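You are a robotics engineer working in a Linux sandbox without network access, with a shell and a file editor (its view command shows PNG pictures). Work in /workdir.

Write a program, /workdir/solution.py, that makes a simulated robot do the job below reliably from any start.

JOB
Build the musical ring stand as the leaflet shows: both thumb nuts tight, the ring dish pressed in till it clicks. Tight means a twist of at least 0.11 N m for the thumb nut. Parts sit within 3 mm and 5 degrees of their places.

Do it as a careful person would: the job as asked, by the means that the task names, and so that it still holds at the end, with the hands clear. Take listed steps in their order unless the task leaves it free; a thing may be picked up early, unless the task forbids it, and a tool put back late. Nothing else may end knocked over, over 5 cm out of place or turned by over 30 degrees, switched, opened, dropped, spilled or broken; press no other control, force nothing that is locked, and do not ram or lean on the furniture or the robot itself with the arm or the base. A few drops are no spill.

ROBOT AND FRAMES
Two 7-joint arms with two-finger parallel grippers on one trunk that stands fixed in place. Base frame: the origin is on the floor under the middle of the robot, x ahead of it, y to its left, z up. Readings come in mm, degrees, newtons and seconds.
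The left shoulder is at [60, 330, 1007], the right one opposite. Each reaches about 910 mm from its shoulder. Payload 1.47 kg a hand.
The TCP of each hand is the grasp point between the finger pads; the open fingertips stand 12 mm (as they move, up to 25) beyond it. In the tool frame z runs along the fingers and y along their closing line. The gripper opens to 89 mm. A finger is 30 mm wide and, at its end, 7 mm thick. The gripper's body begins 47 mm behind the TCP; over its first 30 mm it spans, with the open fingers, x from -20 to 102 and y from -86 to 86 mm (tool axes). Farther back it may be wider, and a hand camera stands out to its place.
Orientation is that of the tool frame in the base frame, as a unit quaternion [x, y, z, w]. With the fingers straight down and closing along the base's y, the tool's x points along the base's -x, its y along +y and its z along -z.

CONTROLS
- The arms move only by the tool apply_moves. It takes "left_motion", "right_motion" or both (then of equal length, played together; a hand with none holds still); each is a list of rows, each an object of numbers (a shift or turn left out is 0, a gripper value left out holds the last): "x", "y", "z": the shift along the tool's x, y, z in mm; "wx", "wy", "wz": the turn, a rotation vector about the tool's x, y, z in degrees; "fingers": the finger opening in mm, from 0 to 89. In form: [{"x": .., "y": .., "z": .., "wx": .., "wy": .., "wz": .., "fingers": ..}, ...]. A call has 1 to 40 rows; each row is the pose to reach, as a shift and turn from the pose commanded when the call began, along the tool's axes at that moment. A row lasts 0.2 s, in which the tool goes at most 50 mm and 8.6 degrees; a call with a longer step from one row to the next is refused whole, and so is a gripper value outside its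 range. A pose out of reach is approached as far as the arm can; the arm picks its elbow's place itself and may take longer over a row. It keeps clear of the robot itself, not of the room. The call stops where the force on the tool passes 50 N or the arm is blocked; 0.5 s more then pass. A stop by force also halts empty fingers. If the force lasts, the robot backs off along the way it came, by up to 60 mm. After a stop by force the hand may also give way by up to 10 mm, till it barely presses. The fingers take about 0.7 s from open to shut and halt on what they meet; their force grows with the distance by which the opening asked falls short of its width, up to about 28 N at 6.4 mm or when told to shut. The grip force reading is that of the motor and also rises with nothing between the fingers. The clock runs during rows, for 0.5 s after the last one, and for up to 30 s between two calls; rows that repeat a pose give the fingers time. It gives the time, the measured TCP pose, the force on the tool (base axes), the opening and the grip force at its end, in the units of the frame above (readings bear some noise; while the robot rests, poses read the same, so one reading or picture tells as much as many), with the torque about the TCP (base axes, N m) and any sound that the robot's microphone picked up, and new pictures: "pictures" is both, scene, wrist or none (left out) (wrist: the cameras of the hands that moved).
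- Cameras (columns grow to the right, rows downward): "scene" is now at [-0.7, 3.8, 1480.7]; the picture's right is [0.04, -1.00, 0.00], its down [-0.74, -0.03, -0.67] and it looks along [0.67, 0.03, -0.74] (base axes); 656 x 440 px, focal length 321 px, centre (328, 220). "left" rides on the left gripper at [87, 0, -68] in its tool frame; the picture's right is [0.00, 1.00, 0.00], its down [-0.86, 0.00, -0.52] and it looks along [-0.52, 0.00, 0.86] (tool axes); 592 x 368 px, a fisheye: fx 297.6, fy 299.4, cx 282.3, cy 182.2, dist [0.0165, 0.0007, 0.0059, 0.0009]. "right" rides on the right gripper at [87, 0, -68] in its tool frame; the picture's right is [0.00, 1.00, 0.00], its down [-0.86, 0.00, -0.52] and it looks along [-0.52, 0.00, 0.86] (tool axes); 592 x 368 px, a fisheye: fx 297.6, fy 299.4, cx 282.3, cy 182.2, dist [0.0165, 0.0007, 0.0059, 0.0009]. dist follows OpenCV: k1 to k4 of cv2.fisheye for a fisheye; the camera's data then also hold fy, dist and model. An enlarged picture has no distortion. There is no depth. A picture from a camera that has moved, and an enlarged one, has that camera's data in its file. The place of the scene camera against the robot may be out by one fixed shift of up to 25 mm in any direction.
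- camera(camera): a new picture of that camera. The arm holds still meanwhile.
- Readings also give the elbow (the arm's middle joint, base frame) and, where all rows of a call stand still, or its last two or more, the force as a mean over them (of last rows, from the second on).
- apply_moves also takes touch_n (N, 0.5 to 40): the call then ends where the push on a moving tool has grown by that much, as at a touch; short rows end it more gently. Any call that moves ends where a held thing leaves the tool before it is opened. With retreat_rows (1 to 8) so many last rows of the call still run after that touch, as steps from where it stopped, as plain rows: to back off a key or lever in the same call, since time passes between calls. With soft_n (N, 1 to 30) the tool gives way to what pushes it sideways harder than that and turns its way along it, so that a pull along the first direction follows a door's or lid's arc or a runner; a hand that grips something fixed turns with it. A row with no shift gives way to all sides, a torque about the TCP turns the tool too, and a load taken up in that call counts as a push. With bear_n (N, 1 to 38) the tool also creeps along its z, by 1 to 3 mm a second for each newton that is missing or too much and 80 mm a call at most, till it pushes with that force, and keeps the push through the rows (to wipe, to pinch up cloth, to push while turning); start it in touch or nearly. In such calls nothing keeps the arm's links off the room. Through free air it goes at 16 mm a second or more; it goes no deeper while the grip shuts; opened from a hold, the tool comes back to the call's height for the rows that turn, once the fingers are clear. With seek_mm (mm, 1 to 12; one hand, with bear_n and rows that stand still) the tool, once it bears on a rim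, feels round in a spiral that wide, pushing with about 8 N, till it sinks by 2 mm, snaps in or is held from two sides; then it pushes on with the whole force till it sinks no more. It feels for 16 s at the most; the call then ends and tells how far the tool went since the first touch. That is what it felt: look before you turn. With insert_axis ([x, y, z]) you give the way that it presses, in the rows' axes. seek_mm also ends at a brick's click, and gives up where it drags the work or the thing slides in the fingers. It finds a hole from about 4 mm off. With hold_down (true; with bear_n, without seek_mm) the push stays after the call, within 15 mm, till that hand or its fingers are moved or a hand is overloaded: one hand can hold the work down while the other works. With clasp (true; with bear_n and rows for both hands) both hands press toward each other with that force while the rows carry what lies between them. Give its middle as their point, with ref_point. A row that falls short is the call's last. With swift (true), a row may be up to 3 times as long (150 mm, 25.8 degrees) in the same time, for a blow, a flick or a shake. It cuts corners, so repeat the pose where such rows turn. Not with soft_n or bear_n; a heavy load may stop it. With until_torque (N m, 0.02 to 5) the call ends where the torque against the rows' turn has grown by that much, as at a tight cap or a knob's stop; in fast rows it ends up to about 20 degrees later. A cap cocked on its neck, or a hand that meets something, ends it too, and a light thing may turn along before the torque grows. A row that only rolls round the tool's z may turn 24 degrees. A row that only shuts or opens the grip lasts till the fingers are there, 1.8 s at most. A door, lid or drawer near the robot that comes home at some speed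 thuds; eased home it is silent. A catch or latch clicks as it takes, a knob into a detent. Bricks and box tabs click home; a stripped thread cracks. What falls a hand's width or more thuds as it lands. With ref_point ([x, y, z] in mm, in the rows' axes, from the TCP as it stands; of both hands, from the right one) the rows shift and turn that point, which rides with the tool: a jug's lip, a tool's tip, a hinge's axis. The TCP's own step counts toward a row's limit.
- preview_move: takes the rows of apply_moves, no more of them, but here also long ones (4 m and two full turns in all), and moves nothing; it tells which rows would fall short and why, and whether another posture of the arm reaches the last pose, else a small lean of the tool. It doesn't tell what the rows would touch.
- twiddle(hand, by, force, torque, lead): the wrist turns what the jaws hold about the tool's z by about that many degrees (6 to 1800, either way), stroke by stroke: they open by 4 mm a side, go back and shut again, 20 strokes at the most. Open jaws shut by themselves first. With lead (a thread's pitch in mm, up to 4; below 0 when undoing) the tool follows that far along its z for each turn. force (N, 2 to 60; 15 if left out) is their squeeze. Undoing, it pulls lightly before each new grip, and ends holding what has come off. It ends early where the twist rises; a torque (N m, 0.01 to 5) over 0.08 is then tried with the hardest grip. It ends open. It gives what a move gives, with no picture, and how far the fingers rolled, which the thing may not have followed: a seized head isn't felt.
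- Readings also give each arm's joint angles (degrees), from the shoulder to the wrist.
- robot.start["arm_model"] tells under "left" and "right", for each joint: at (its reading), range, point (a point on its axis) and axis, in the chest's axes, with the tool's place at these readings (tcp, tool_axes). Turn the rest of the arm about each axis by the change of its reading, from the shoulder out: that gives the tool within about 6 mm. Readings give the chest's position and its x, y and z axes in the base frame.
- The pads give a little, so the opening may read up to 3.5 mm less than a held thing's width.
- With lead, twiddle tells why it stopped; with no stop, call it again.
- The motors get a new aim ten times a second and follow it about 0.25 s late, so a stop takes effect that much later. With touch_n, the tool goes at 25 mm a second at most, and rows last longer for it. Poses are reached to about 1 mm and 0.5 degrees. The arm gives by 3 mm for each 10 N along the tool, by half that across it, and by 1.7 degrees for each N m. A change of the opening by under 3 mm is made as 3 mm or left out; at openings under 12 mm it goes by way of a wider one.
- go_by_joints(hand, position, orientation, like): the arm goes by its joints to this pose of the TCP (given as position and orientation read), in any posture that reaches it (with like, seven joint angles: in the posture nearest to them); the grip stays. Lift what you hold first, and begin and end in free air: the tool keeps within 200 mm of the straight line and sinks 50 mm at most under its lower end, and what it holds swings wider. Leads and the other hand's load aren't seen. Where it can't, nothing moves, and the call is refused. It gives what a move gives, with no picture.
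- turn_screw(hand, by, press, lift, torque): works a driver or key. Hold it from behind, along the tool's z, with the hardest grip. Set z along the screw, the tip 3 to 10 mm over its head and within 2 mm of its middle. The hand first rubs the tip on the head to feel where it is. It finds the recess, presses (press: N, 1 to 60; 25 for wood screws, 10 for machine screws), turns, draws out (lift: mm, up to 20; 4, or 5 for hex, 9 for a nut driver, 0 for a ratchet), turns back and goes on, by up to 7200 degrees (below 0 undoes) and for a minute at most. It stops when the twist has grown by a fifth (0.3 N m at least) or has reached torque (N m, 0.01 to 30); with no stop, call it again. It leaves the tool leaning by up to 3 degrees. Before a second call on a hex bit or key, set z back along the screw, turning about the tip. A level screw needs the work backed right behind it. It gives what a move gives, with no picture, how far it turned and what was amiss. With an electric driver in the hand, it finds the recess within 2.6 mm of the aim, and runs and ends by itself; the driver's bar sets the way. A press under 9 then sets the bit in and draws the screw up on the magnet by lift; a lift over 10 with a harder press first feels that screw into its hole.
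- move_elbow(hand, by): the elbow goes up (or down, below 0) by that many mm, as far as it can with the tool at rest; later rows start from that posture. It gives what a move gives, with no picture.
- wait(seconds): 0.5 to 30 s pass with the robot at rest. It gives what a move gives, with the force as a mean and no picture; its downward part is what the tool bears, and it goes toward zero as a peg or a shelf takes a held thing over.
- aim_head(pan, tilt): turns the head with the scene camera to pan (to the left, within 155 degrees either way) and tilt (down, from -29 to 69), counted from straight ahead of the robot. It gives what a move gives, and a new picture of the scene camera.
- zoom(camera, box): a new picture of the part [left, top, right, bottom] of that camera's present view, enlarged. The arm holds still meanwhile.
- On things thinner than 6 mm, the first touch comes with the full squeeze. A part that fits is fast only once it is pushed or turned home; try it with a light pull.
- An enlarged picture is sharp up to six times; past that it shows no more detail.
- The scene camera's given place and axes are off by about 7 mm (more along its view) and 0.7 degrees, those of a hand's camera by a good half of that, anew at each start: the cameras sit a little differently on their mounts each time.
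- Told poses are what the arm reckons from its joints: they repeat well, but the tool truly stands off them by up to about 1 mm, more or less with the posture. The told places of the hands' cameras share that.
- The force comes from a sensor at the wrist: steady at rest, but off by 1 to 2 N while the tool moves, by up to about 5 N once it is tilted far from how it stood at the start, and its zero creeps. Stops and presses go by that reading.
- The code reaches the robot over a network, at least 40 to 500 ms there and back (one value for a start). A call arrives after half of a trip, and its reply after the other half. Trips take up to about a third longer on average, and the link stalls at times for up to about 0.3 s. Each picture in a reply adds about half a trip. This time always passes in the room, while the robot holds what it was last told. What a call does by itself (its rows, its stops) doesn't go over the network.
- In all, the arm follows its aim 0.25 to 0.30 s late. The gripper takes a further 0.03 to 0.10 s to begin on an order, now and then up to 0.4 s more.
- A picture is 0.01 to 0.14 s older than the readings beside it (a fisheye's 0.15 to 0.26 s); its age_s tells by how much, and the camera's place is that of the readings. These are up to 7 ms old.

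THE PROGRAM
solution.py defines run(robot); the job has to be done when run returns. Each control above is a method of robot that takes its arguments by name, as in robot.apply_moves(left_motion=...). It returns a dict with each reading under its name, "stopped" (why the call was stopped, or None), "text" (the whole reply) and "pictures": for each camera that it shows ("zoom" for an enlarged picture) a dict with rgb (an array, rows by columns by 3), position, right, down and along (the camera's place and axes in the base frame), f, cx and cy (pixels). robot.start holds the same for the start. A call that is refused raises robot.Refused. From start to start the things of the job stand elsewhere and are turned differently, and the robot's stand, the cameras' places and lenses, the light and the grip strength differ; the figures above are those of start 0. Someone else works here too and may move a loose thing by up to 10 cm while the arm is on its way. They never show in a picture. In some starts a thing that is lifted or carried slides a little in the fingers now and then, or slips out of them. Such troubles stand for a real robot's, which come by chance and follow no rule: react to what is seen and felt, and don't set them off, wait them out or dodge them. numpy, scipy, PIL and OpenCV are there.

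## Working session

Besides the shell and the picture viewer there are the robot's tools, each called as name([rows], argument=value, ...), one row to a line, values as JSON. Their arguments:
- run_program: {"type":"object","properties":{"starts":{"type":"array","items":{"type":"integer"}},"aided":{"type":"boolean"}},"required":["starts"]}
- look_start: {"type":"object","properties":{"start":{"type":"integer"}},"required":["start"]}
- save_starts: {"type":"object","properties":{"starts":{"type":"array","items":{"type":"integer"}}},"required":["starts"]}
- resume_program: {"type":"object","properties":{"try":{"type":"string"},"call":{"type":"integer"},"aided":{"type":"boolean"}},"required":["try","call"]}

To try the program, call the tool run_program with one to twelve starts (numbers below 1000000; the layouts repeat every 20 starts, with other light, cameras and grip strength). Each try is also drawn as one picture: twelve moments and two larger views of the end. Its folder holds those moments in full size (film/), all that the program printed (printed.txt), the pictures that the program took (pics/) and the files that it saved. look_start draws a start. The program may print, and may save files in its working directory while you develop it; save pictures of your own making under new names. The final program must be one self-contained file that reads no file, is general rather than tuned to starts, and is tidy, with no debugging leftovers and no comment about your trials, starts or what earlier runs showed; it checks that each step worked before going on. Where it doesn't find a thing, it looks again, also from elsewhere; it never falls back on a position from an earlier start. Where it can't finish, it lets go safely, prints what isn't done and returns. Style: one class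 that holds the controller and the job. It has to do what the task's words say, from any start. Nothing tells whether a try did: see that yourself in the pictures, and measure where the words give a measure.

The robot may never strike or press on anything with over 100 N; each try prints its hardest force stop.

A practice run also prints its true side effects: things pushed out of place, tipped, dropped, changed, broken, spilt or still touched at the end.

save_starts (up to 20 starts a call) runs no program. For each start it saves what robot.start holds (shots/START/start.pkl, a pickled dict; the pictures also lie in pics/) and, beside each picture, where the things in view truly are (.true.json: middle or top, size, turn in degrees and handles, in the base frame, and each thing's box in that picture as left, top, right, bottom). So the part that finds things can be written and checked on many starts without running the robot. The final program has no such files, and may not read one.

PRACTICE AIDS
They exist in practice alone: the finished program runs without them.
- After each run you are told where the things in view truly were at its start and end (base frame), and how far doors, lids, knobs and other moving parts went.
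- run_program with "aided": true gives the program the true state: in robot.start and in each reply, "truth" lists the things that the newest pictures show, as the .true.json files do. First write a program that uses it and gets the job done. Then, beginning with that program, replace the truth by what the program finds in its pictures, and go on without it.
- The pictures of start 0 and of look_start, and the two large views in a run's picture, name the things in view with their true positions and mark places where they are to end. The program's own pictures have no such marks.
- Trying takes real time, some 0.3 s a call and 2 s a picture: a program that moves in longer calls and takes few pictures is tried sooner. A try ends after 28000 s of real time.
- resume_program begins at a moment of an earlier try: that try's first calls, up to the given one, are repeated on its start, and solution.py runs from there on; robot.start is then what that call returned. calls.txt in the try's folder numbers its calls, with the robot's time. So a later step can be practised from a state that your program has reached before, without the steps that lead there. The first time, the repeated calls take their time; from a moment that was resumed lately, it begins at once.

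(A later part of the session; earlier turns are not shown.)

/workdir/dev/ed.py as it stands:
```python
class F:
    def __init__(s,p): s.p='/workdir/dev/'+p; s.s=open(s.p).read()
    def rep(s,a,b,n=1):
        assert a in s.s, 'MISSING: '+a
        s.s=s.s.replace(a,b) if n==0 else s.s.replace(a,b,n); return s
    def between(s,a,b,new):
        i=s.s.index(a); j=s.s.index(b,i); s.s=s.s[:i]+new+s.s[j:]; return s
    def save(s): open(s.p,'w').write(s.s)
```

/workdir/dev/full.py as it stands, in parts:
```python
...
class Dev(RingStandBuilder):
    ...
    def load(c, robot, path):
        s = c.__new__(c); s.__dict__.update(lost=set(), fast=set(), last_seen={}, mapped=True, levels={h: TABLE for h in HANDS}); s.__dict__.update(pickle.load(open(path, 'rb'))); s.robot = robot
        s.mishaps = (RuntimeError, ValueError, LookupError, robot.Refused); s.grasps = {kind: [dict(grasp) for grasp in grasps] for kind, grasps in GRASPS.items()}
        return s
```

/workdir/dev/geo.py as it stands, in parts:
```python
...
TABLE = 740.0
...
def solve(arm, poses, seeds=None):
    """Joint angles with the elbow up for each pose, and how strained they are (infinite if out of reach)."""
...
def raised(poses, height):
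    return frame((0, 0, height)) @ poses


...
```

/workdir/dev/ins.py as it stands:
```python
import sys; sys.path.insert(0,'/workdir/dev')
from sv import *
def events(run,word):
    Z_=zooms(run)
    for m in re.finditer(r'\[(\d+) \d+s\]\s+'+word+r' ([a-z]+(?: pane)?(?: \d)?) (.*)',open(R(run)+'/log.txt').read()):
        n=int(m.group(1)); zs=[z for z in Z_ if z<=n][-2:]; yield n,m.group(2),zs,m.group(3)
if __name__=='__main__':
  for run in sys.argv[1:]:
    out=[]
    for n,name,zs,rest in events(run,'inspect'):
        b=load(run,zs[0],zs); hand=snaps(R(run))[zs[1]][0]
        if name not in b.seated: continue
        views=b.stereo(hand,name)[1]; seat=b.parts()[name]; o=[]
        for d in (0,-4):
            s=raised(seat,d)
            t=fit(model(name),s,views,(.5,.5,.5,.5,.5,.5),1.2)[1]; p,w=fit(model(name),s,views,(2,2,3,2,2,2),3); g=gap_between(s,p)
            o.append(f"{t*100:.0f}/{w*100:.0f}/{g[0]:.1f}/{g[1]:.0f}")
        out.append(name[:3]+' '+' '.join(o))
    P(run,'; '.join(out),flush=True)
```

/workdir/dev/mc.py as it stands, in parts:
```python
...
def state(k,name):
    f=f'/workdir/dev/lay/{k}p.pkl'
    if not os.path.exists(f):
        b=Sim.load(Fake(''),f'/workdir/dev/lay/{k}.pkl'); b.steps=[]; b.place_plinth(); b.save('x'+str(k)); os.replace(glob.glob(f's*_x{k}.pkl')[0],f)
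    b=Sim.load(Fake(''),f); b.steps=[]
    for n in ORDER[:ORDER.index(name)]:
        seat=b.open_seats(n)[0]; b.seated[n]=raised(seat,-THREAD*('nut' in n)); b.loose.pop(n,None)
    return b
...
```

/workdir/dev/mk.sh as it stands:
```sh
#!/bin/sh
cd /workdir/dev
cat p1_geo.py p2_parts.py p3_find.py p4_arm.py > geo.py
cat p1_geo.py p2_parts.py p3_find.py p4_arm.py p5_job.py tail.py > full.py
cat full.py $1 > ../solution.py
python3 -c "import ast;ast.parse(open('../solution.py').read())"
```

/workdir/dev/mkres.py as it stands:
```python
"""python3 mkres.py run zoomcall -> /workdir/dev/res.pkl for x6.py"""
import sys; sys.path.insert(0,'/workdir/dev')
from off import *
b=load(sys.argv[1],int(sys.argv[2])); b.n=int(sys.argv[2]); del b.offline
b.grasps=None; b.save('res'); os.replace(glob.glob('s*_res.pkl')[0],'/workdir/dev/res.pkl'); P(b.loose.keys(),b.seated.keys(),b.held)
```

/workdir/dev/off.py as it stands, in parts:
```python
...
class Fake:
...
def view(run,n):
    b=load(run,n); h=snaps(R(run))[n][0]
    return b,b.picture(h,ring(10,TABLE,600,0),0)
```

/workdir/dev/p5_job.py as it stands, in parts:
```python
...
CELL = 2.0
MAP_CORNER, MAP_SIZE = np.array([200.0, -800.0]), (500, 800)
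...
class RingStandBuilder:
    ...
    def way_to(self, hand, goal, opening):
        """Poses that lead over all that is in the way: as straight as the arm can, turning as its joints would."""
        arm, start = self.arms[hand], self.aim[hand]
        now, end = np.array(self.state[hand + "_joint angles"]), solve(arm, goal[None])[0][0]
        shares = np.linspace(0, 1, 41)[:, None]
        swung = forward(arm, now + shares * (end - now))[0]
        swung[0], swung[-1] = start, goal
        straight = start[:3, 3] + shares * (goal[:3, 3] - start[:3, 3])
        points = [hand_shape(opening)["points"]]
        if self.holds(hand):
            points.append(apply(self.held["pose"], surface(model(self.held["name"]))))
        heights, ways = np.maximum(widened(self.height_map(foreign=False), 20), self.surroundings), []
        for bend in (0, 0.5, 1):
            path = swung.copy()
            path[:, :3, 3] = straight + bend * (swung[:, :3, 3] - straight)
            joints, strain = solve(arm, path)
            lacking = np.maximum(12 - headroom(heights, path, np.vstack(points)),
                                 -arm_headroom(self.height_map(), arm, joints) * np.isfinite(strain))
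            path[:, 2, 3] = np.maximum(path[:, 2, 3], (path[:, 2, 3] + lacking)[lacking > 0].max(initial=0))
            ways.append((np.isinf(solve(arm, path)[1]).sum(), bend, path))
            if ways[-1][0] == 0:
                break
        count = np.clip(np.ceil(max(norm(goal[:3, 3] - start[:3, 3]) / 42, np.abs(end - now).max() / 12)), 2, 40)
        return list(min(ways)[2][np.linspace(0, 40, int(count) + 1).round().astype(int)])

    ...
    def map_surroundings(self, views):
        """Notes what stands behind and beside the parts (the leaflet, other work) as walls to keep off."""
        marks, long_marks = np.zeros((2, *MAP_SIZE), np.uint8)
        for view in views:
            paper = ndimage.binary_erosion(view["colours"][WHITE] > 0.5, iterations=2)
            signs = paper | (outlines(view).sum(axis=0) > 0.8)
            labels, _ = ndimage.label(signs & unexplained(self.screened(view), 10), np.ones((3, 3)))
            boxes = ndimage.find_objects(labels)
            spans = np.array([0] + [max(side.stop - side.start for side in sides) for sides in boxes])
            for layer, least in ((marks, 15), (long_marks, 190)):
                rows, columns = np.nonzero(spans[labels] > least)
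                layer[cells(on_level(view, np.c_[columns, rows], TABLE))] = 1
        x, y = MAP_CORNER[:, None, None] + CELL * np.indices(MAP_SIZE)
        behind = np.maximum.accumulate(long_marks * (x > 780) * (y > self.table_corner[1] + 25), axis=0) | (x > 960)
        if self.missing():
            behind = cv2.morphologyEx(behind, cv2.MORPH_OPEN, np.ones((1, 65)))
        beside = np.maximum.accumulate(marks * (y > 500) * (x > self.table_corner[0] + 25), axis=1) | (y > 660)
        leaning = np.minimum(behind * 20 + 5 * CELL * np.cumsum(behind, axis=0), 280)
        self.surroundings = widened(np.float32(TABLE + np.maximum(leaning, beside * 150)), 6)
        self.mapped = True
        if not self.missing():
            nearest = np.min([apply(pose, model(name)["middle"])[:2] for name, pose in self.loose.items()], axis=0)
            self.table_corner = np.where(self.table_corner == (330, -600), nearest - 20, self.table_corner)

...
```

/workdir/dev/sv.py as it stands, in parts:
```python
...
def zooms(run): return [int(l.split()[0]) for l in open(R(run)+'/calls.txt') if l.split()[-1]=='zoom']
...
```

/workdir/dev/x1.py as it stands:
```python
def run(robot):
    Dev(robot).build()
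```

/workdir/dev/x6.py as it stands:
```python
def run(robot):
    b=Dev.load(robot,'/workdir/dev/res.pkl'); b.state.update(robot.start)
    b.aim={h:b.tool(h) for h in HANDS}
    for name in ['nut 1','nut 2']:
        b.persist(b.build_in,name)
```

View /workdir/runs/036_start126/film.png

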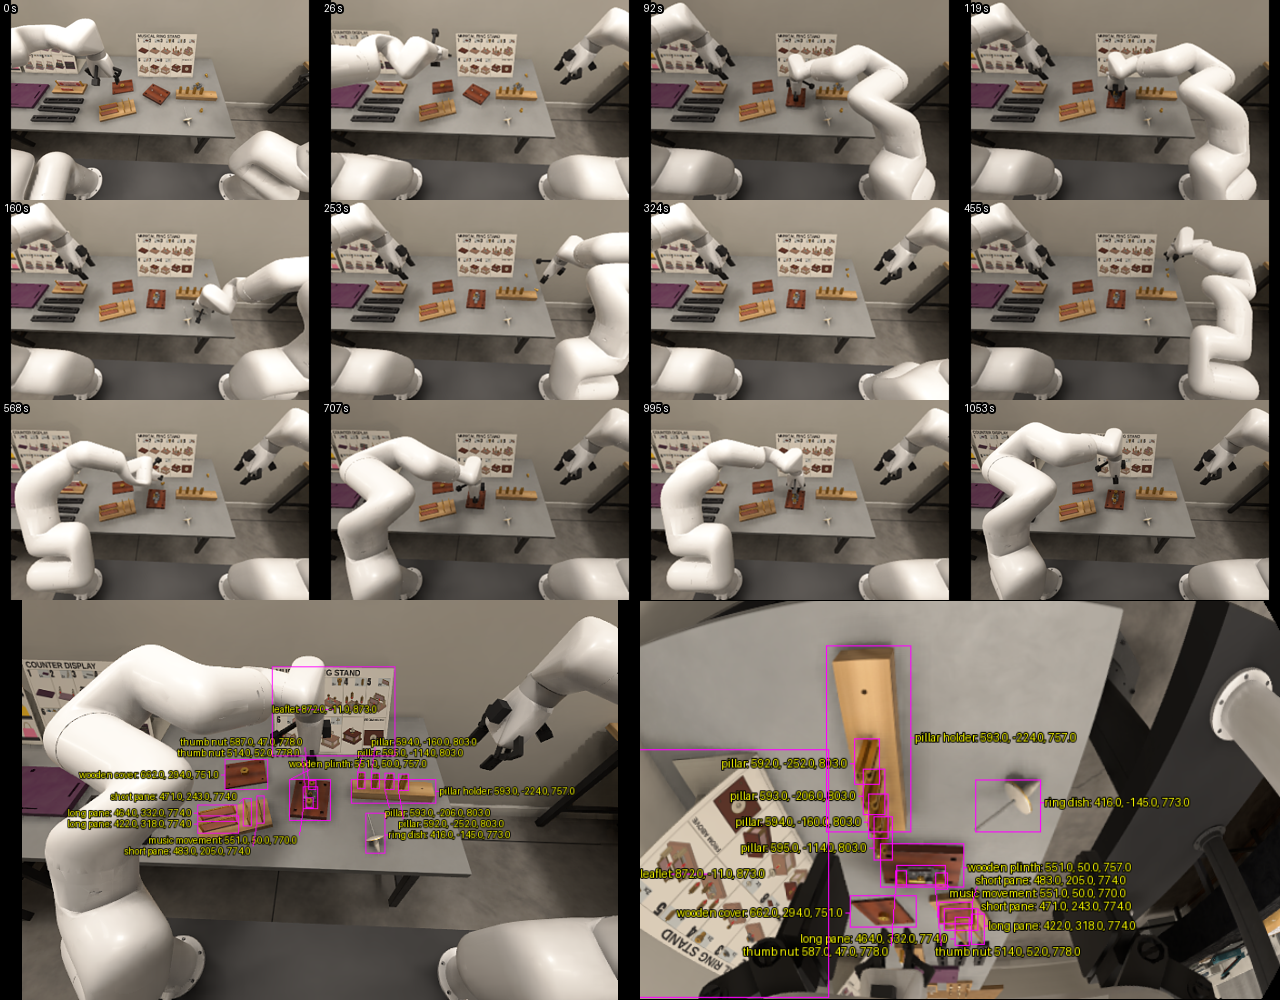

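```bash
cd /workdir/runs; grep -c "  short\|  swing" 03[1-6]*/log.txt; grep "  short\|  swing" 03[4-5]*/log.txt | cut -c1-240; cat ../dev/sim.py
```

```text
031_start19/log.txt:8
031_start20/log.txt:2
031_start23/log.txt:0
031_start36/log.txt:0
032_start21/log.txt:2
032_start27/log.txt:3
032_start29/log.txt:3
032_start35/log.txt:3
033_start21/log.txt:0
033_start27/log.txt:1
033_start29/log.txt:1
033_start35/log.txt:1
034_start116/log.txt:1
034_start117/log.txt:0
034_start118/log.txt:2
034_start119/log.txt:0
034_start120/log.txt:0
034_start123/log.txt:0
035_start125/log.txt:0
035_start126/log.txt:0
035_start127/log.txt:0
035_start128/log.txt:1
035_start130/log.txt:1
035_start140/log.txt:1
036_start126/log.txt:6
034_start116/log.txt:[599 1124s]   short right [547.92  -5.22 893.74] [549.5  -4.7 873.3] [20.51  0.36] [15.8, 29.3, 21.6, 95.3, -12.4, 57.6, 131.5] stopped in row 1 (right hand): the held thing left the tool; the commanded pose is now the 
034_start118/log.txt:[68 152s]   swing right [113.3, 7.8, -128.9, 111.9, 20.7, 78.2, 68.8] [ 500. -370. 1030.] None
034_start118/log.txt:[211 396s]   swing right [108.3, 9.1, -124.8, 112.1, 22.2, 78.7, 67.2] [ 500. -370. 1030.] None
035_start128/log.txt:[531 1076s]   swing right [77.6, -34.2, -73.4, 112.6, -18.2, 76.8, 100.6] [ 500. -370. 1030.] None
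035_start130/log.txt:[461 933s]   swing right [86.8, 20.6, -109.9, 111.6, 33.0, 83.9, 58.8] [ 500. -370. 1030.] None
035_start140/log.txt:[555 1110s]   short left [758.7 227.5 940. ] [757.2 227.5 920.8] [19.26  0.11] [5.9, 66.7, 13.2, 21.1, -12.1, 92.6, -27.7] None
"""whole plan per layout"""
import sys; sys.path.insert(0,'/workdir/dev')
from mc import *
sys.path.insert(0,'/tmp')
for k in sys.argv[1:]:
    b=Sim.load(Fake(''),f'/workdir/dev/lay/{k}.pkl'); b.steps=[]; t0=time.time(); p0=b.loose['plinth'].copy()
    try: b.place_plinth()
    except RuntimeError as e: b.steps.append(str(e))
    p=b.loose['plinth']; b.steps.append('|')
    for n in ORDER:
        if not attempt(b,n): b.steps.append('FAIL'+n)
        seat=b.open_seats(n)[0]; b.seated[n]=raised(seat,-THREAD*('nut' in n)); b.loose.pop(n,None); b.held=None
    h=b.height_map('plinth',*b.seated); d=CELL*ndimage.distance_transform_edt(h<=TABLE)[cells(apply(p,surface(model('plinth'))))].min()
    P(k,p0[:2,3].round(),p[:2,3].round(),'reach',round(b.reach_to(p)),'edge',round(apply(p,model('plinth')['corners'])[:,0].min()-b.table_corner[0]),'gap',round(d),' '.join(b.steps).replace('pilr pilr pilr pilr','').replace('lonl lonl shol shol',''),f'{time.time()-t0:.0f}s',flush=True)
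```

```bash
cd /workdir/dev; cat > /tmp/e2.py <<'E'
import sys; sys.path.insert(0,'/workdir/dev')
from ed import F
f=F('p5_job.py')
f.rep('''        for bend in (0, 0.5, 1):
            path = swung.copy()
            path[:, :3, 3] = straight + bend * (swung[:, :3, 3] - straight)
''','''        arc, inward = swung[:, :3, 3] - straight, -np.minimum(1, 8 * shares * (1 - shares)) * X
        for detour in (0, arc / 2, 70 * inward, arc, 140 * inward):
            path = swung.copy()
            path[:, :3, 3] = straight + detour
''')
f.rep("ways.append((np.isinf(solve(arm, path)[1]).sum(), bend, path))","ways.append((np.isinf(solve(arm, path)[1]).sum(), len(ways), path))")
f.rep("long_marks * (x > 780)","long_marks * (x > 750)")
f.save()
E
python3 /tmp/e2.py; sh mk.sh x1.py
cat > /tmp/a5.py <<'E'
import sys; sys.path.insert(0,'/workdir/dev'); sys.path.insert(0,'/tmp')
from ins import *
run='036_start126'
for z0,z1,name in ((165,175,'nut 1'),(339,350,'nut 2')):
    b1=load(run,z1); goal=b1.aim['right']; held=b1.held
    b=load(run,z0); b.surroundings=b1.surroundings; start=raised(b.loose[name]@held['grasp']['pose'],22); b.loose.pop(name); b.held=held; b.aim['right']=start
    b.state['right_joint angles']=solve(b.arms['right'],start[None])[0][0]
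    w=np.array(b.way_to('right',goal,30)); P(w[:,:3,3].round().tolist(), np.isinf(solve(b.arms['right'],w)[1]).sum())
E
python3 /tmp/a5.py
cat > /tmp/a6.py <<'E'
import sys; sys.path.insert(0,'/workdir/dev'); sys.path.insert(0,'/tmp')
from ins import *
for r in sorted(glob.glob('/workdir/runs/03[1-5]*'))[int(sys.argv[1])::2]:
    f=glob.glob(r+'/s*_survey.pkl')[0]; n=int(f.split('/')[-1][1:5]); zs=[z for z in zooms(r) if z<=n][6:10]
    views=[view(r,z)[1] for z in zs]
    b=Dev.load(Fake(r),f); old=b.surroundings.copy(); b.map_surroundings(views)
    edge=lambda S:(MAP_CORNER[0]+CELL*(S>TABLE)[:,250:600].argmax(axis=0)).min()
    P(r[-14:],edge(old),edge(b.surroundings),(old!=b.surroundings).sum(),flush=True)
E
export OPENBLAS_NUM_THREADS=1; (python3 /tmp/a6.py 0 > /tmp/o0.txt 2>&1 &); python3 /tmp/a6.py 1; sleep 8; cat /tmp/o0.txt
```

```text
[[874.0, -351.0, 876.0], [807.0, -316.0, 876.0], [770.0, -280.0, 876.0], [753.0, -245.0, 876.0], [735.0, -210.0, 876.0], [718.0, -174.0, 876.0], [701.0, -139.0, 876.0], [684.0, -104.0, 876.0], [666.0, -69.0, 876.0], [669.0, -33.0, 876.0], [702.0, 2.0, 876.0]] 0
[[806.0, -344.0, 820.0], [745.0, -309.0, 820.0], [712.0, -264.0, 820.0], [702.0, -228.0, 820.0], [689.0, -184.0, 820.0], [678.0, -148.0, 820.0], [665.0, -104.0, 820.0], [655.0, -68.0, 820.0], [661.0, -24.0, 820.0], [701.0, 12.0, 820.0]] 0
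ns/031_start20 858.0 858.0 0
ns/031_start36 856.0 856.0 0
ns/032_start27 894.0 894.0 0
ns/032_start35 838.0 838.0 0
ns/033_start27 896.0 896.0 0
ns/033_start35 838.0 838.0 0
s/034_start117 834.0 834.0 0
s/034_start119 874.0 874.0 0
s/034_start123 894.0 894.0 0
s/035_start126 776.0 762.0 8391
s/035_start128 856.0 856.0 0
s/035_start140 856.0 856.0 0
ns/031_start19 878.0 878.0 0
ns/031_start23 892.0 892.0 0
ns/032_start21 812.0 812.0 0
ns/032_start29 800.0 800.0 0
ns/033_start21 812.0 812.0 0
ns/033_start29 800.0 800.0 0
s/034_start116 858.0 858.0 0
s/034_start118 820.0 820.0 0
s/034_start120 858.0 858.0 0
s/035_start125 902.0 902.0 0
s/035_start127 894.0 894.0 0
s/035_start130 956.0 956.0 0
```

```bash
cd /workdir/dev; export OPENBLAS_NUM_THREADS=1; (python3 sim.py 0 6 > /tmp/s0.txt 2>&1 &); python3 sim.py 7 9; sleep 15; cat /tmp/s0.txt; sh mk.sh x1.py
```

```text
7 [ 592. -170.] [556. -42.] reach 620 edge 16 gap 32 nutr plir | movr movr nutr nutr nutr   covl disr disr 47s
9 [670.  -2.] [544.  -6.] reach 589 edge 102 gap 62 movr plir | movr nutr nutr nutr nutl nutl   covl disr disr 50s
0 [706.  94.] [544.   6.] reach 589 edge 49 gap 64 nutr plil | movr nutl nutl nutr   covl disr disr 38s
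6 [599.  44.] [544.  30.] reach 603 edge 100 gap 42 plil | movr nutr nutr nutr nutl nutl   covl disl disl 48s
```

run_program(starts=[141,142,144,146,149,151])

```text
start 141: the program ran to its end; ended at 1285 s after 622 calls; force stops 0; side effects: none; picture: runs/037_start141/film.png
truly, at the start (base frame, mm): wooden plinth middle [524.0, 102.0, 757.0], turned 166.0 degrees; music movement middle [488.0, -180.0, 749.0], turned -155.0 degrees; pillar middle [645.0, -36.0, 803.0], turned -93.0 degrees; pillar middle [643.0, -82.0, 803.0], turned -93.0 degrees; pillar middle [640.0, -128.0, 803.0], turned -93.0 degrees; pillar middle [638.0, -174.0, 803.0], turned -93.0 degrees; long pane middle [454.0, 373.0, 774.0], turned -87.0 degrees; long pane middle [498.0, 375.0, 774.0], turned -87.0 degrees; short pane middle [480.0, 287.0, 774.0], turned 3.0 degrees; short pane middle [482.0, 247.0, 774.0], turned 3.0 degrees; wooden cover middle [704.0, 373.0, 751.0], turned -21.0 degrees; thumb nut middle [493.0, -12.0, 750.0], turned 32.0 degrees; thumb nut middle [538.0, -99.0, 750.0], turned -77.0 degrees; ring dish middle [717.0, 58.0, 773.0], turned -74.0 degrees; pane holder middle [478.0, 329.0, 749.0], turned -87.0 degrees
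truly, at the end (base frame, mm): wooden plinth middle [491.0, 63.0, 757.0], turned 89.0 degrees; music movement middle [491.0, 63.0, 770.0], turned 89.0 degrees; pillar middle [533.0, 4.0, 789.0], turned 179.0 degrees; pillar middle [447.0, 5.0, 789.0], turned 178.0 degrees; pillar middle [536.0, 119.0, 789.0], turned -1.0 degrees; pillar middle [450.0, 121.0, 789.0], turned 178.0 degrees; long pane middle [449.0, 63.0, 788.0], turned 89.0 degrees; long pane middle [535.0, 62.0, 788.0], turned -91.0 degrees; short pane middle [493.0, 120.0, 788.0], turned -1.0 degrees; short pane middle [491.0, 4.0, 788.0], turned -1.0 degrees; wooden cover middle [492.0, 62.0, 827.0], turned -91.0 degrees; thumb nut middle [492.0, 100.0, 778.0], turned -119.0 degrees; thumb nut middle [490.0, 26.0, 778.0], turned -67.0 degrees; ring dish middle [491.0, 63.0, 829.0], turned 103.0 degrees; pane holder middle [478.0, 329.0, 749.0], turned -87.0 degrees; pillar holder middle [639.0, -146.0, 757.0], turned -93.0 degrees
[200] nut 2 did not come between the fingers.
[618] The ring stand is built: both nuts are tight and the dish has clicked in.

start 142: the program ran to its end; ended at 1108 s after 592 calls; force stops 0; side effects: none; picture: runs/037_start142/film.png
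truly, at the start (base frame, mm): wooden plinth middle [587.0, -40.0, 757.0], turned -5.0 degrees; music movement middle [613.0, -262.0, 749.0], turned 13.0 degrees; pillar middle [736.0, -126.0, 803.0], turned -83.0 degrees; pillar middle [742.0, -172.0, 803.0], turned -83.0 degrees; pillar middle [747.0, -218.0, 803.0], turned -83.0 degrees; pillar middle [753.0, -263.0, 803.0], turned -83.0 degrees; long pane middle [513.0, 269.0, 774.0], turned -96.0 degrees; long pane middle [556.0, 264.0, 774.0], turned -96.0 degrees; short pane middle [525.0, 180.0, 774.0], turned -6.0 degrees; short pane middle [521.0, 140.0, 774.0], turned -6.0 degrees; wooden cover middle [721.0, 192.0, 751.0], turned 53.0 degrees; thumb nut middle [670.0, -369.0, 750.0], turned -5.0 degrees; thumb nut middle [581.0, -332.0, 750.0], turned 108.0 degrees; ring dish middle [491.0, -270.0, 773.0], turned 73.0 degrees; pane holder middle [530.0, 222.0, 749.0], turned -96.0 degrees; pillar holder middle [750.0, -236.0, 757.0], turned -83.0 degrees
truly, at the end (base frame, mm): wooden plinth middle [567.0, -18.0, 757.0], turned -4.0 degrees; music movement middle [568.0, -18.0, 770.0], turned -5.0 degrees; pillar middle [623.0, -65.0, 789.0], turned -95.0 degrees; pillar middle [507.0, -56.0, 789.0], turned 176.0 degrees; pillar middle [629.0, 21.0, 789.0], turned 176.0 degrees; pillar middle [513.0, 29.0, 789.0], turned 176.0 degrees; long pane middle [565.0, -60.0, 788.0], turned -4.0 degrees; long pane middle [572.0, 25.0, 788.0], turned 176.0 degrees; short pane middle [626.0, -22.0, 788.0], turned 86.0 degrees; short pane middle [510.0, -14.0, 788.0], turned 86.0 degrees; wooden cover middle [568.0, -18.0, 827.0], turned 176.0 degrees; thumb nut middle [604.0, -21.0, 778.0], turned 141.0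 degrees; thumb nut middle [531.0, -15.0, 778.0], turned 149.0 degrees; ring dish middle [568.0, -18.0, 829.0], turned -85.0 degrees; pane holder middle [530.0, 221.0, 749.0], turned -96.0 degrees; pillar holder middle [750.0, -236.0, 757.0], turned -83.0 degrees
[588] The ring stand is built: both nuts are tight and the dish has clicked in.

start 144: the program ran to its end; ended at 1335 s after 612 calls; force stops 0; side effects: none; picture: runs/037_start144/film.png
truly, at the start (base frame, mm): wooden plinth middle [515.0, -118.0, 757.0], turned -164.0 degrees; music movement middle [460.0, -327.0, 749.0], turned -42.0 degrees; pillar middle [662.0, -108.0, 803.0], turned -85.0 degrees; pillar middle [666.0, -154.0, 803.0], turned -85.0 degrees; pillar middle [671.0, -200.0, 803.0], turned -85.0 degrees; pillar middle [675.0, -246.0, 803.0], turned -85.0 degrees; long pane middle [495.0, 346.0, 774.0], turned -82.0 degrees; long pane middle [538.0, 352.0, 774.0], turned -82.0 degrees; short pane middle [528.0, 263.0, 774.0], turned 8.0 degrees; short pane middle [534.0, 223.0, 774.0], turned 8.0 degrees; wooden cover middle [736.0, 225.0, 751.0], turned 101.0 degrees; thumb nut middle [524.0, 75.0, 750.0], turned -159.0 degrees; thumb nut middle [737.0, -37.0, 750.0], turned -30.0 degrees; ring dish middle [550.0, -258.0, 773.0], turned 132.0 degrees; pane holder middle [523.0, 304.0, 749.0], turned -82.0 degrees; pillar holder middle [672.0, -218.0, 757.0], turned -85.0 degrees
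truly, at the end (base frame, mm): wooden plinth middle [506.0, -56.0, 757.0], turned -88.0 degrees; music movement middle [506.0, -56.0, 770.0], turned -88.0 degrees; pillar middle [551.0, -113.0, 789.0], turned -178.0 degrees; pillar middle [461.0, 0.0, 790.0], turned -178.0 degrees; pillar middle [547.0, 3.0, 790.0], turned 2.0 degrees; pillar middle [465.0, -116.0, 789.0], turned -89.0 degrees; long pane middle [463.0, -58.0, 788.0], turned -88.0 degrees; long pane middle [549.0, -55.0, 788.0], turned -88.0 degrees; short pane middle [508.0, -115.0, 788.0], turned 2.0 degrees; short pane middle [505.0, 1.0, 788.0], turned 2.0 degrees; wooden cover middle [507.0, -56.0, 827.0], turned -88.0 degrees; thumb nut middle [507.0, -93.0, 778.0], turned 64.0 degrees; ring dish middle [506.0, -56.0, 829.0], turned 62.0 degrees; pane holder middle [523.0, 304.0, 749.0], turned -82.0 degrees; pillar holder middle [672.0, -218.0, 757.0], turned -85.0 degrees; slotted step middle [498.0, 655.0, 749.0], turned -92.0 degrees
[608] The ring stand is built: both nuts are tight and the dish has clicked in.

start 146: the program ran to its end; ended at 1054 s after 589 calls; force stops 0; side effects: none; picture: runs/037_start146/film.png
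truly, at the start (base frame, mm): wooden plinth middle [598.0, 44.0, 757.0], turned 58.0 degrees; music movement middle [692.0, -250.0, 749.0], turned -53.0 degrees; pillar middle [595.0, -114.0, 803.0], turned -91.0 degrees; pillar middle [594.0, -160.0, 803.0], turned -91.0 degrees; pillar middle [593.0, -206.0, 803.0], turned -91.0 degrees; pillar middle [592.0, -252.0, 803.0], turned -91.0 degrees; long pane middle [422.0, 318.0, 774.0], turned -71.0 degrees; long pane middle [464.0, 332.0, 774.0], turned -71.0 degrees; short pane middle [471.0, 243.0, 774.0], turned 19.0 degrees; short pane middle [483.0, 205.0, 774.0], turned 19.0 degrees; wooden cover middle [662.0, 294.0, 751.0], turned 105.0 degrees; thumb nut middle [478.0, -247.0, 750.0], turned -24.0 degrees; thumb nut middle [799.0, -333.0, 750.0], turned -164.0 degrees; ring dish middle [416.0, -145.0, 773.0], turned -165.0 degrees; pillar holder middle [593.0, -224.0, 757.0], turned -91.0 degrees; pane holder middle [457.0, 283.0, 749.0], turned -71.0 degrees
truly, at the end (base frame, mm): wooden plinth middle [551.0, 44.0, 757.0], turned -4.0 degrees; music movement middle [552.0, 44.0, 770.0], turned -4.0 degrees; pillar middle [606.0, -3.0, 789.0], turned 176.0 degrees; pillar middle [490.0, 5.0, 789.0], turned 176.0 degrees; pillar middle [612.0, 82.0, 789.0], turned -4.0 degrees; pillar middle [497.0, 91.0, 789.0], turned 176.0 degrees; long pane middle [549.0, 1.0, 788.0], turned 176.0 degrees; long pane middle [555.0, 86.0, 788.0], turned 176.0 degrees; short pane middle [494.0, 48.0, 788.0], turned 86.0 degrees; short pane middle [610.0, 40.0, 788.0], turned 86.0 degrees; wooden cover middle [552.0, 44.0, 827.0], turned 175.0 degrees; thumb nut middle [588.0, 41.0, 778.0], turned 85.0 degrees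; thumb nut middle [514.0, 47.0, 778.0], turned 108.0 degrees; ring dish middle [552.0, 44.0, 829.0], turned -100.0 degrees; pane holder middle [457.0, 283.0, 749.0], turned -71.0 degrees; pillar holder middle [593.0, -224.0, 757.0], turned -91.0 degrees
[585] The ring stand is built: both nuts are tight and the dish has clicked in.

start 149: the program ran to its end; ended at 1179 s after 621 calls; force stops 0; side effects: none; picture: runs/037_start149/film.png
truly, at the start (base frame, mm): wooden plinth middle [670.0, -4.0, 757.0], turned 27.0 degrees; music movement middle [476.0, -45.0, 749.0], turned 31.0 degrees; pillar middle [664.0, -156.0, 803.0], turned -90.0 degrees; pillar middle [664.0, -202.0, 803.0], turned -90.0 degrees; pillar middle [664.0, -248.0, 803.0], turned -90.0 degrees; pillar middle [664.0, -294.0, 803.0], turned -90.0 degrees; long pane middle [463.0, 289.0, 774.0], turned -111.0 degrees; long pane middle [505.0, 273.0, 774.0], turned -111.0 degrees; short pane middle [453.0, 200.0, 774.0], turned -21.0 degrees; short pane middle [439.0, 163.0, 774.0], turned -21.0 degrees; wooden cover middle [787.0, 202.0, 751.0], turned 15.0 degrees; thumb nut middle [439.0, -185.0, 750.0], turned -139.0 degrees; thumb nut middle [743.0, -238.0, 750.0], turned -149.0 degrees; ring dish middle [561.0, -270.0, 773.0], turned 14.0 degrees; pane holder middle [468.0, 239.0, 749.0], turned -111.0 degrees
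truly, at the end (base frame, mm): wooden plinth middle [544.0, -6.0, 757.0], turned -3.0 degrees; music movement middle [544.0, -6.0, 770.0], turned -3.0 degrees; pillar middle [599.0, -53.0, 789.0], turned 86.0 degrees; pillar middle [484.0, -46.0, 789.0], turned 177.0 degrees; pillar middle [605.0, 33.0, 789.0], turned -3.0 degrees; pillar middle [489.0, 40.0, 789.0], turned -4.0 degrees; long pane middle [542.0, -50.0, 788.0], turned -3.0 degrees; long pane middle [547.0, 36.0, 788.0], turned 177.0 degrees; short pane middle [603.0, -10.0, 788.0], turned 87.0 degrees; short pane middle [486.0, -3.0, 788.0], turned 86.0 degrees; wooden cover middle [545.0, -6.0, 827.0], turned -3.0 degrees; thumb nut middle [507.0, -4.0, 778.0], turned -66.0 degrees; thumb nut middle [581.0, -8.0, 778.0], turned -149.0 degrees; ring dish middle [544.0, -6.0, 829.0], turned -67.0 degrees; pane holder middle [468.0, 239.0, 749.0], turned -111.0 degrees; pillar holder middle [664.0, -266.0, 757.0], turned -90.0 degrees
[617] The ring stand is built: both nuts are tight and the dish has clicked in.

start 151: the program ran to its end; ended at 1202 s after 591 calls; force stops 0; side effects: none; picture: runs/037_start151/film.png
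truly, at the start (base frame, mm): wooden plinth middle [549.0, 69.0, 757.0], turned -107.0 degrees; music movement middle [715.0, 250.0, 749.0], turned 92.0 degrees; pillar middle [696.0, 3.0, 803.0], turned -88.0 degrees; pillar middle [698.0, -43.0, 803.0], turned -88.0 degrees; pillar middle [700.0, -88.0, 803.0], turned -88.0 degrees; pillar middle [702.0, -134.0, 803.0], turned -88.0 degrees; long pane middle [494.0, 393.0, 774.0], turned -96.0 degrees; long pane middle [538.0, 388.0, 774.0], turned -96.0 degrees; short pane middle [507.0, 304.0, 774.0], turned -6.0 degrees; short pane middle [503.0, 264.0, 774.0], turned -6.0 degrees; wooden cover middle [723.0, 434.0, 751.0], turned -24.0 degrees; thumb nut middle [779.0, -296.0, 750.0], turned 123.0 degrees; thumb nut middle [454.0, -86.0, 750.0], turned 77.0 degrees; ring dish middle [704.0, 111.0, 773.0], turned 162.0 degrees; pane holder middle [512.0, 346.0, 749.0], turned -96.0 degrees; pillar holder middle [700.0, -106.0, 757.0], turned -88.0 degrees
truly, at the end (base frame, mm): wooden plinth middle [537.0, 5.0, 757.0], turned -91.0 degrees; music movement middle [538.0, 5.0, 770.0], turned 90.0 degrees; pillar middle [581.0, 62.0, 789.0], turned 0.0 degrees; pillar middle [494.0, -52.0, 789.0], turned 179.0 degrees; pillar middle [580.0, -53.0, 789.0], turned -1.0 degrees; pillar middle [495.0, 63.0, 789.0], turned -91.0 degrees; long pane middle [495.0, 6.0, 788.0], turned -91.0 degrees; long pane middle [580.0, 4.0, 788.0], turned -90.0 degrees; short pane middle [538.0, -53.0, 788.0], turned -1.0 degrees; short pane middle [539.0, 62.0, 788.0], turned 0.0 degrees; wooden cover middle [538.0, 4.0, 827.0], turned 89.0 degrees; thumb nut middle [538.0, 42.0, 778.0], turned 175.0 degrees; thumb nut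 middle [537.0, -32.0, 778.0], turned 120.0 degrees; ring dish middle [538.0, 5.0, 829.0], turned 167.0 degrees; pane holder middle [512.0, 346.0, 749.0], turned -96.0 degrees; pillar holder middle [700.0, -106.0, 757.0], turned -88.0 degrees
[587] The ring stand is built: both nuts are tight and the dish has clicked in.
```

```bash
cd /workdir/runs; for r in 037*; do echo == $r; grep -o "T[0-9.-]*/F[0-9-]*\[[0-9]* [0-9]*s\] *inspect nut . [0-9.]* \[[^]]*\]" $r/log.txt; grep "  short\|  swing\|drag\|None$" $r/log.txt | cut -c1-200; grep "  lower" $r/log.txt | awk '{printf "%s ", $4}'; echo; grep -i "click\|snap" $r/log.txt | cut -c1-200|head -2; done
```

```text
== 037_start141
T0.13/F4[189 401s]   inspect nut 1 0.78 [-0.15  0.06 -0.15  0.33  0.43 -0.06]
T0.13/F4[349 757s]   inspect nut 2 0.75 [-0.27  0.24 -0.09  0.42  0.48  0.11]
-0.4 0.0 -0.8 2.0 -2.0 1.7 -0.5 -0.8 7.4 -0.1 -0.6 54.9 1.8 1.6 2.5 1.8 1.5 0.7 3.6 4.2 
[612 1269s]   apply_moves left {'heard': 'snap'} F [-9.5, 5.1, 22.5] T [0.19, 0.86, 0.01] w 26.2
The ring stand is built: both nuts are tight and the dish has clicked in.
== 037_start142
T0.05/F5[195 368s]   inspect nut 1 0.71 [-0.12  0.23 -0.06  0.74  0.37 -0.4 ]
T0.18/F4[317 597s]   inspect nut 2 0.73 [ 0.   -0.11  0.08  0.49 -0.    0.61]
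-0.5 -0.4 -2.9 -0.7 -0.7 -0.5 -0.2 -0.6 -0.3 -0.5 0.6 0.9 1.0 0.6 -0.2 -0.7 3.0 2.1 
[582 1093s]   apply_moves right {'heard': 'snap'} F [-11.6, -6.4, 22.7] T [-0.24, 0.58, 0.0] w 20.0
The ring stand is built: both nuts are tight and the dish has clicked in.
== 037_start144
T0.18/F4[189 423s]   inspect nut 1 0.73 [-0.4  -0.28  0.49  0.04  0.33  0.67]
T0.17/F8[316 705s]   inspect nut 2 0.75 [-0.68 -0.13  0.16  0.14  1.28 -0.33]
0.2 -0.6 0.4 -0.6 -2.7 -0.1 -0.0 7.6 -0.3 8.4 8.1 8.7 -0.2 -0.3 1.2 0.5 0.5 -0.0 0.6 0.6 3.4 2.0 
[602 1318s]   apply_moves right {'heard': 'snap'} F [-2.6, -2.9, 14.0] T [-0.13, 0.34, 0.13] w 26.4
The ring stand is built: both nuts are tight and the dish has clicked in.
== 037_start146
T0.18/F4[186 342s]   inspect nut 1 0.60 [-0.44 -0.45  0.34 -0.53  0.58 -0.2 ]
T0.16/F4[321 594s]   inspect nut 2 0.80 [ 0.13 -0.14 -0.24 -0.01 -0.25  0.04]
-0.5 -1.1 -2.8 -2.1 -1.4 -1.7 1.0 -0.6 -0.7 -0.4 -0.9 0.6 0.6 0.9 0.4 0.8 0.4 4.7 3.2 
[579 1040s]   apply_moves left {'heard': 'snap'} F [-6.1, 3.4, 20.4] T [0.22, 0.35, -0.02] w 27.8
The ring stand is built: both nuts are tight and the dish has clicked in.
== 037_start149
T0.19/F5[200 391s]   inspect nut 1 0.73 [ 0.52 -0.23 -0.22 -1.03 -0.95  0.26]
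T0.20/F4[351 681s]   inspect nut 2 0.74 [ 0.36  0.51 -0.03  0.68 -1.24 -0.28]
[219 453s]   swing right [-129.6, 10.5, 121.5, 113.0, 6.0, 74.6, 80.4] [ 500. -370. 1030.] None
-0.5 -0.2 -1.1 -1.4 -0.7 7.4 -1.9 -1.7 -0.6 -0.6 7.1 -0.5 -0.4 0.6 0.2 -0.6 -0.1 0.2 -0.3 3.6 2.2 
[611 1163s]   apply_moves right {'heard': 'snap'} F [-4.8, -4.3, 15.5] T [-0.09, 0.04, -0.02] w 23.6
The ring stand is built: both nuts are tight and the dish has clicked in.
== 037_start151
T0.15/F5[189 393s]   inspect nut 1 0.72 [-0.39  0.42  0.03  1.05  0.86 -0.53]
T0.15/F5[323 671s]   inspect nut 2 0.69 [ 0.11  0.    0.09 -0.32 -0.19  0.44]
[47 126s]   swing right [80.2, -38.9, -73.0, 112.1, -22.8, 78.8, 104.9] [ 500. -370. 1030.] None
-3.0 -0.0 0.9 -0.8 -2.0 -2.2 -0.2 1.0 -0.7 -0.6 -0.3 -0.1 0.6 1.7 -0.2 0.4 -0.0 4.6 3.1 
[581 1185s]   apply_moves left {'heard': 'snap'} F [-4.8, 3.5, 18.4] T [0.34, 0.12, 0.0] w 22.9
The ring stand is built: both nuts are tight and the dish has clicked in.
```

View /workdir/runs/037_start144/film.png

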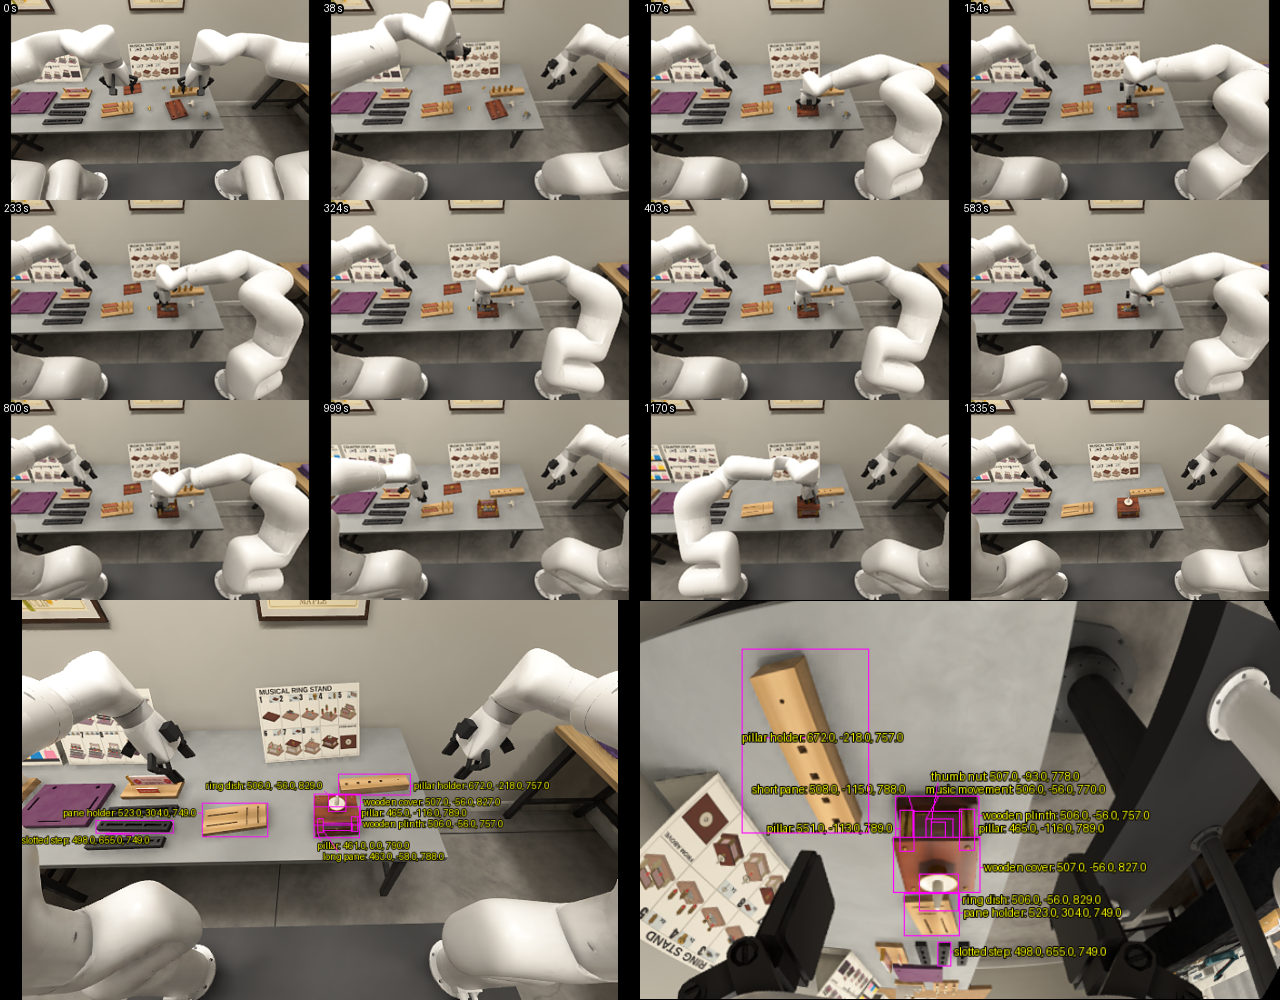

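```bash
cd /workdir/runs; for r in 037_start141 037_start142 037_start151; do grep "T0\.\|T-0" $r/log.txt | grep "^ z" | cut -c1-420; done
```

```text
 z30.3 z29.6 z29.1 z28.4 z27.8 z27.1 z26.7 z26.0 z25.4 T0.04/F5 T0.04/F4 T0.06/F5 T0.05/F4 T0.07/F5 T0.08/F5 T0.08/F4 T0.11/F5 T0.13/F4[189 401s]   inspect nut 1 0.78 [-0.15  0.06 -0.15  0.33  0.43 -0.06]
 z30.2 z29.6 z29.0 z28.3 z27.9 z27.1 z26.6 z26.0 z25.5 z25.5 T0.05/F4 T0.03/F4 T0.06/F4 T0.05/F4 T0.07/F4 T0.05/F4 T0.08/F4 T0.10/F4 T0.10/F4 T0.13/F4[349 757s]   inspect nut 2 0.75 [-0.27  0.24 -0.09  0.42  0.48  0.11]
 z30.0 z29.6 z29.0 z28.4 z27.8 z27.1 z26.5 z25.9 z25.2 z25.1 T0.05/F4 T0.06/F4 T0.06/F4 T0.07/F3 T0.07/F5 T0.09/F4 T0.11/F3 T0.13/F5 T0.10/F5 T0.12/F4 T0.12/F4 T0.13/F4 T0.15/F5 T0.14/F4 T0.14/F4 T0.13/F4 T0.14/F5 T0.12/F4 T0.05/F5[195 368s]   inspect nut 1 0.71 [-0.12  0.23 -0.06  0.74  0.37 -0.4 ]
 z29.9 z29.4 z28.9 z28.2 z27.5 z26.9 z26.4 z25.9 z25.1 z24.9 T0.07/F3 T0.08/F3 T0.09/F4 T0.09/F4 T0.11/F4 T0.11/F4 T0.12/F4 T0.18/F4[317 597s]   inspect nut 2 0.73 [ 0.   -0.11  0.08  0.49 -0.    0.61]
 z30.2 z29.5 z29.0 z28.3 z27.7 z27.0 z26.5 z25.9 z25.2 z25.1 T0.06/F5 T0.07/F5 T0.07/F5 T0.09/F6 T0.12/F5 T0.11/F5 T0.14/F6 T0.15/F5[189 393s]   inspect nut 1 0.72 [-0.39  0.42  0.03  1.05  0.86 -0.53]
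 z30.2 z29.7 z29.1 z28.5 z27.9 z27.4 z26.7 z26.0 z25.5 T0.06/F5 T0.05/F5 T0.00/F5 T0.07/F5 T0.11/F5 T0.08/F5 T0.08/F5 T0.14/F5 T0.12/F5 T0.13/F5 T0.15/F5[323 671s]   inspect nut 2 0.69 [ 0.11  0.    0.09 -0.32 -0.19  0.44]
```

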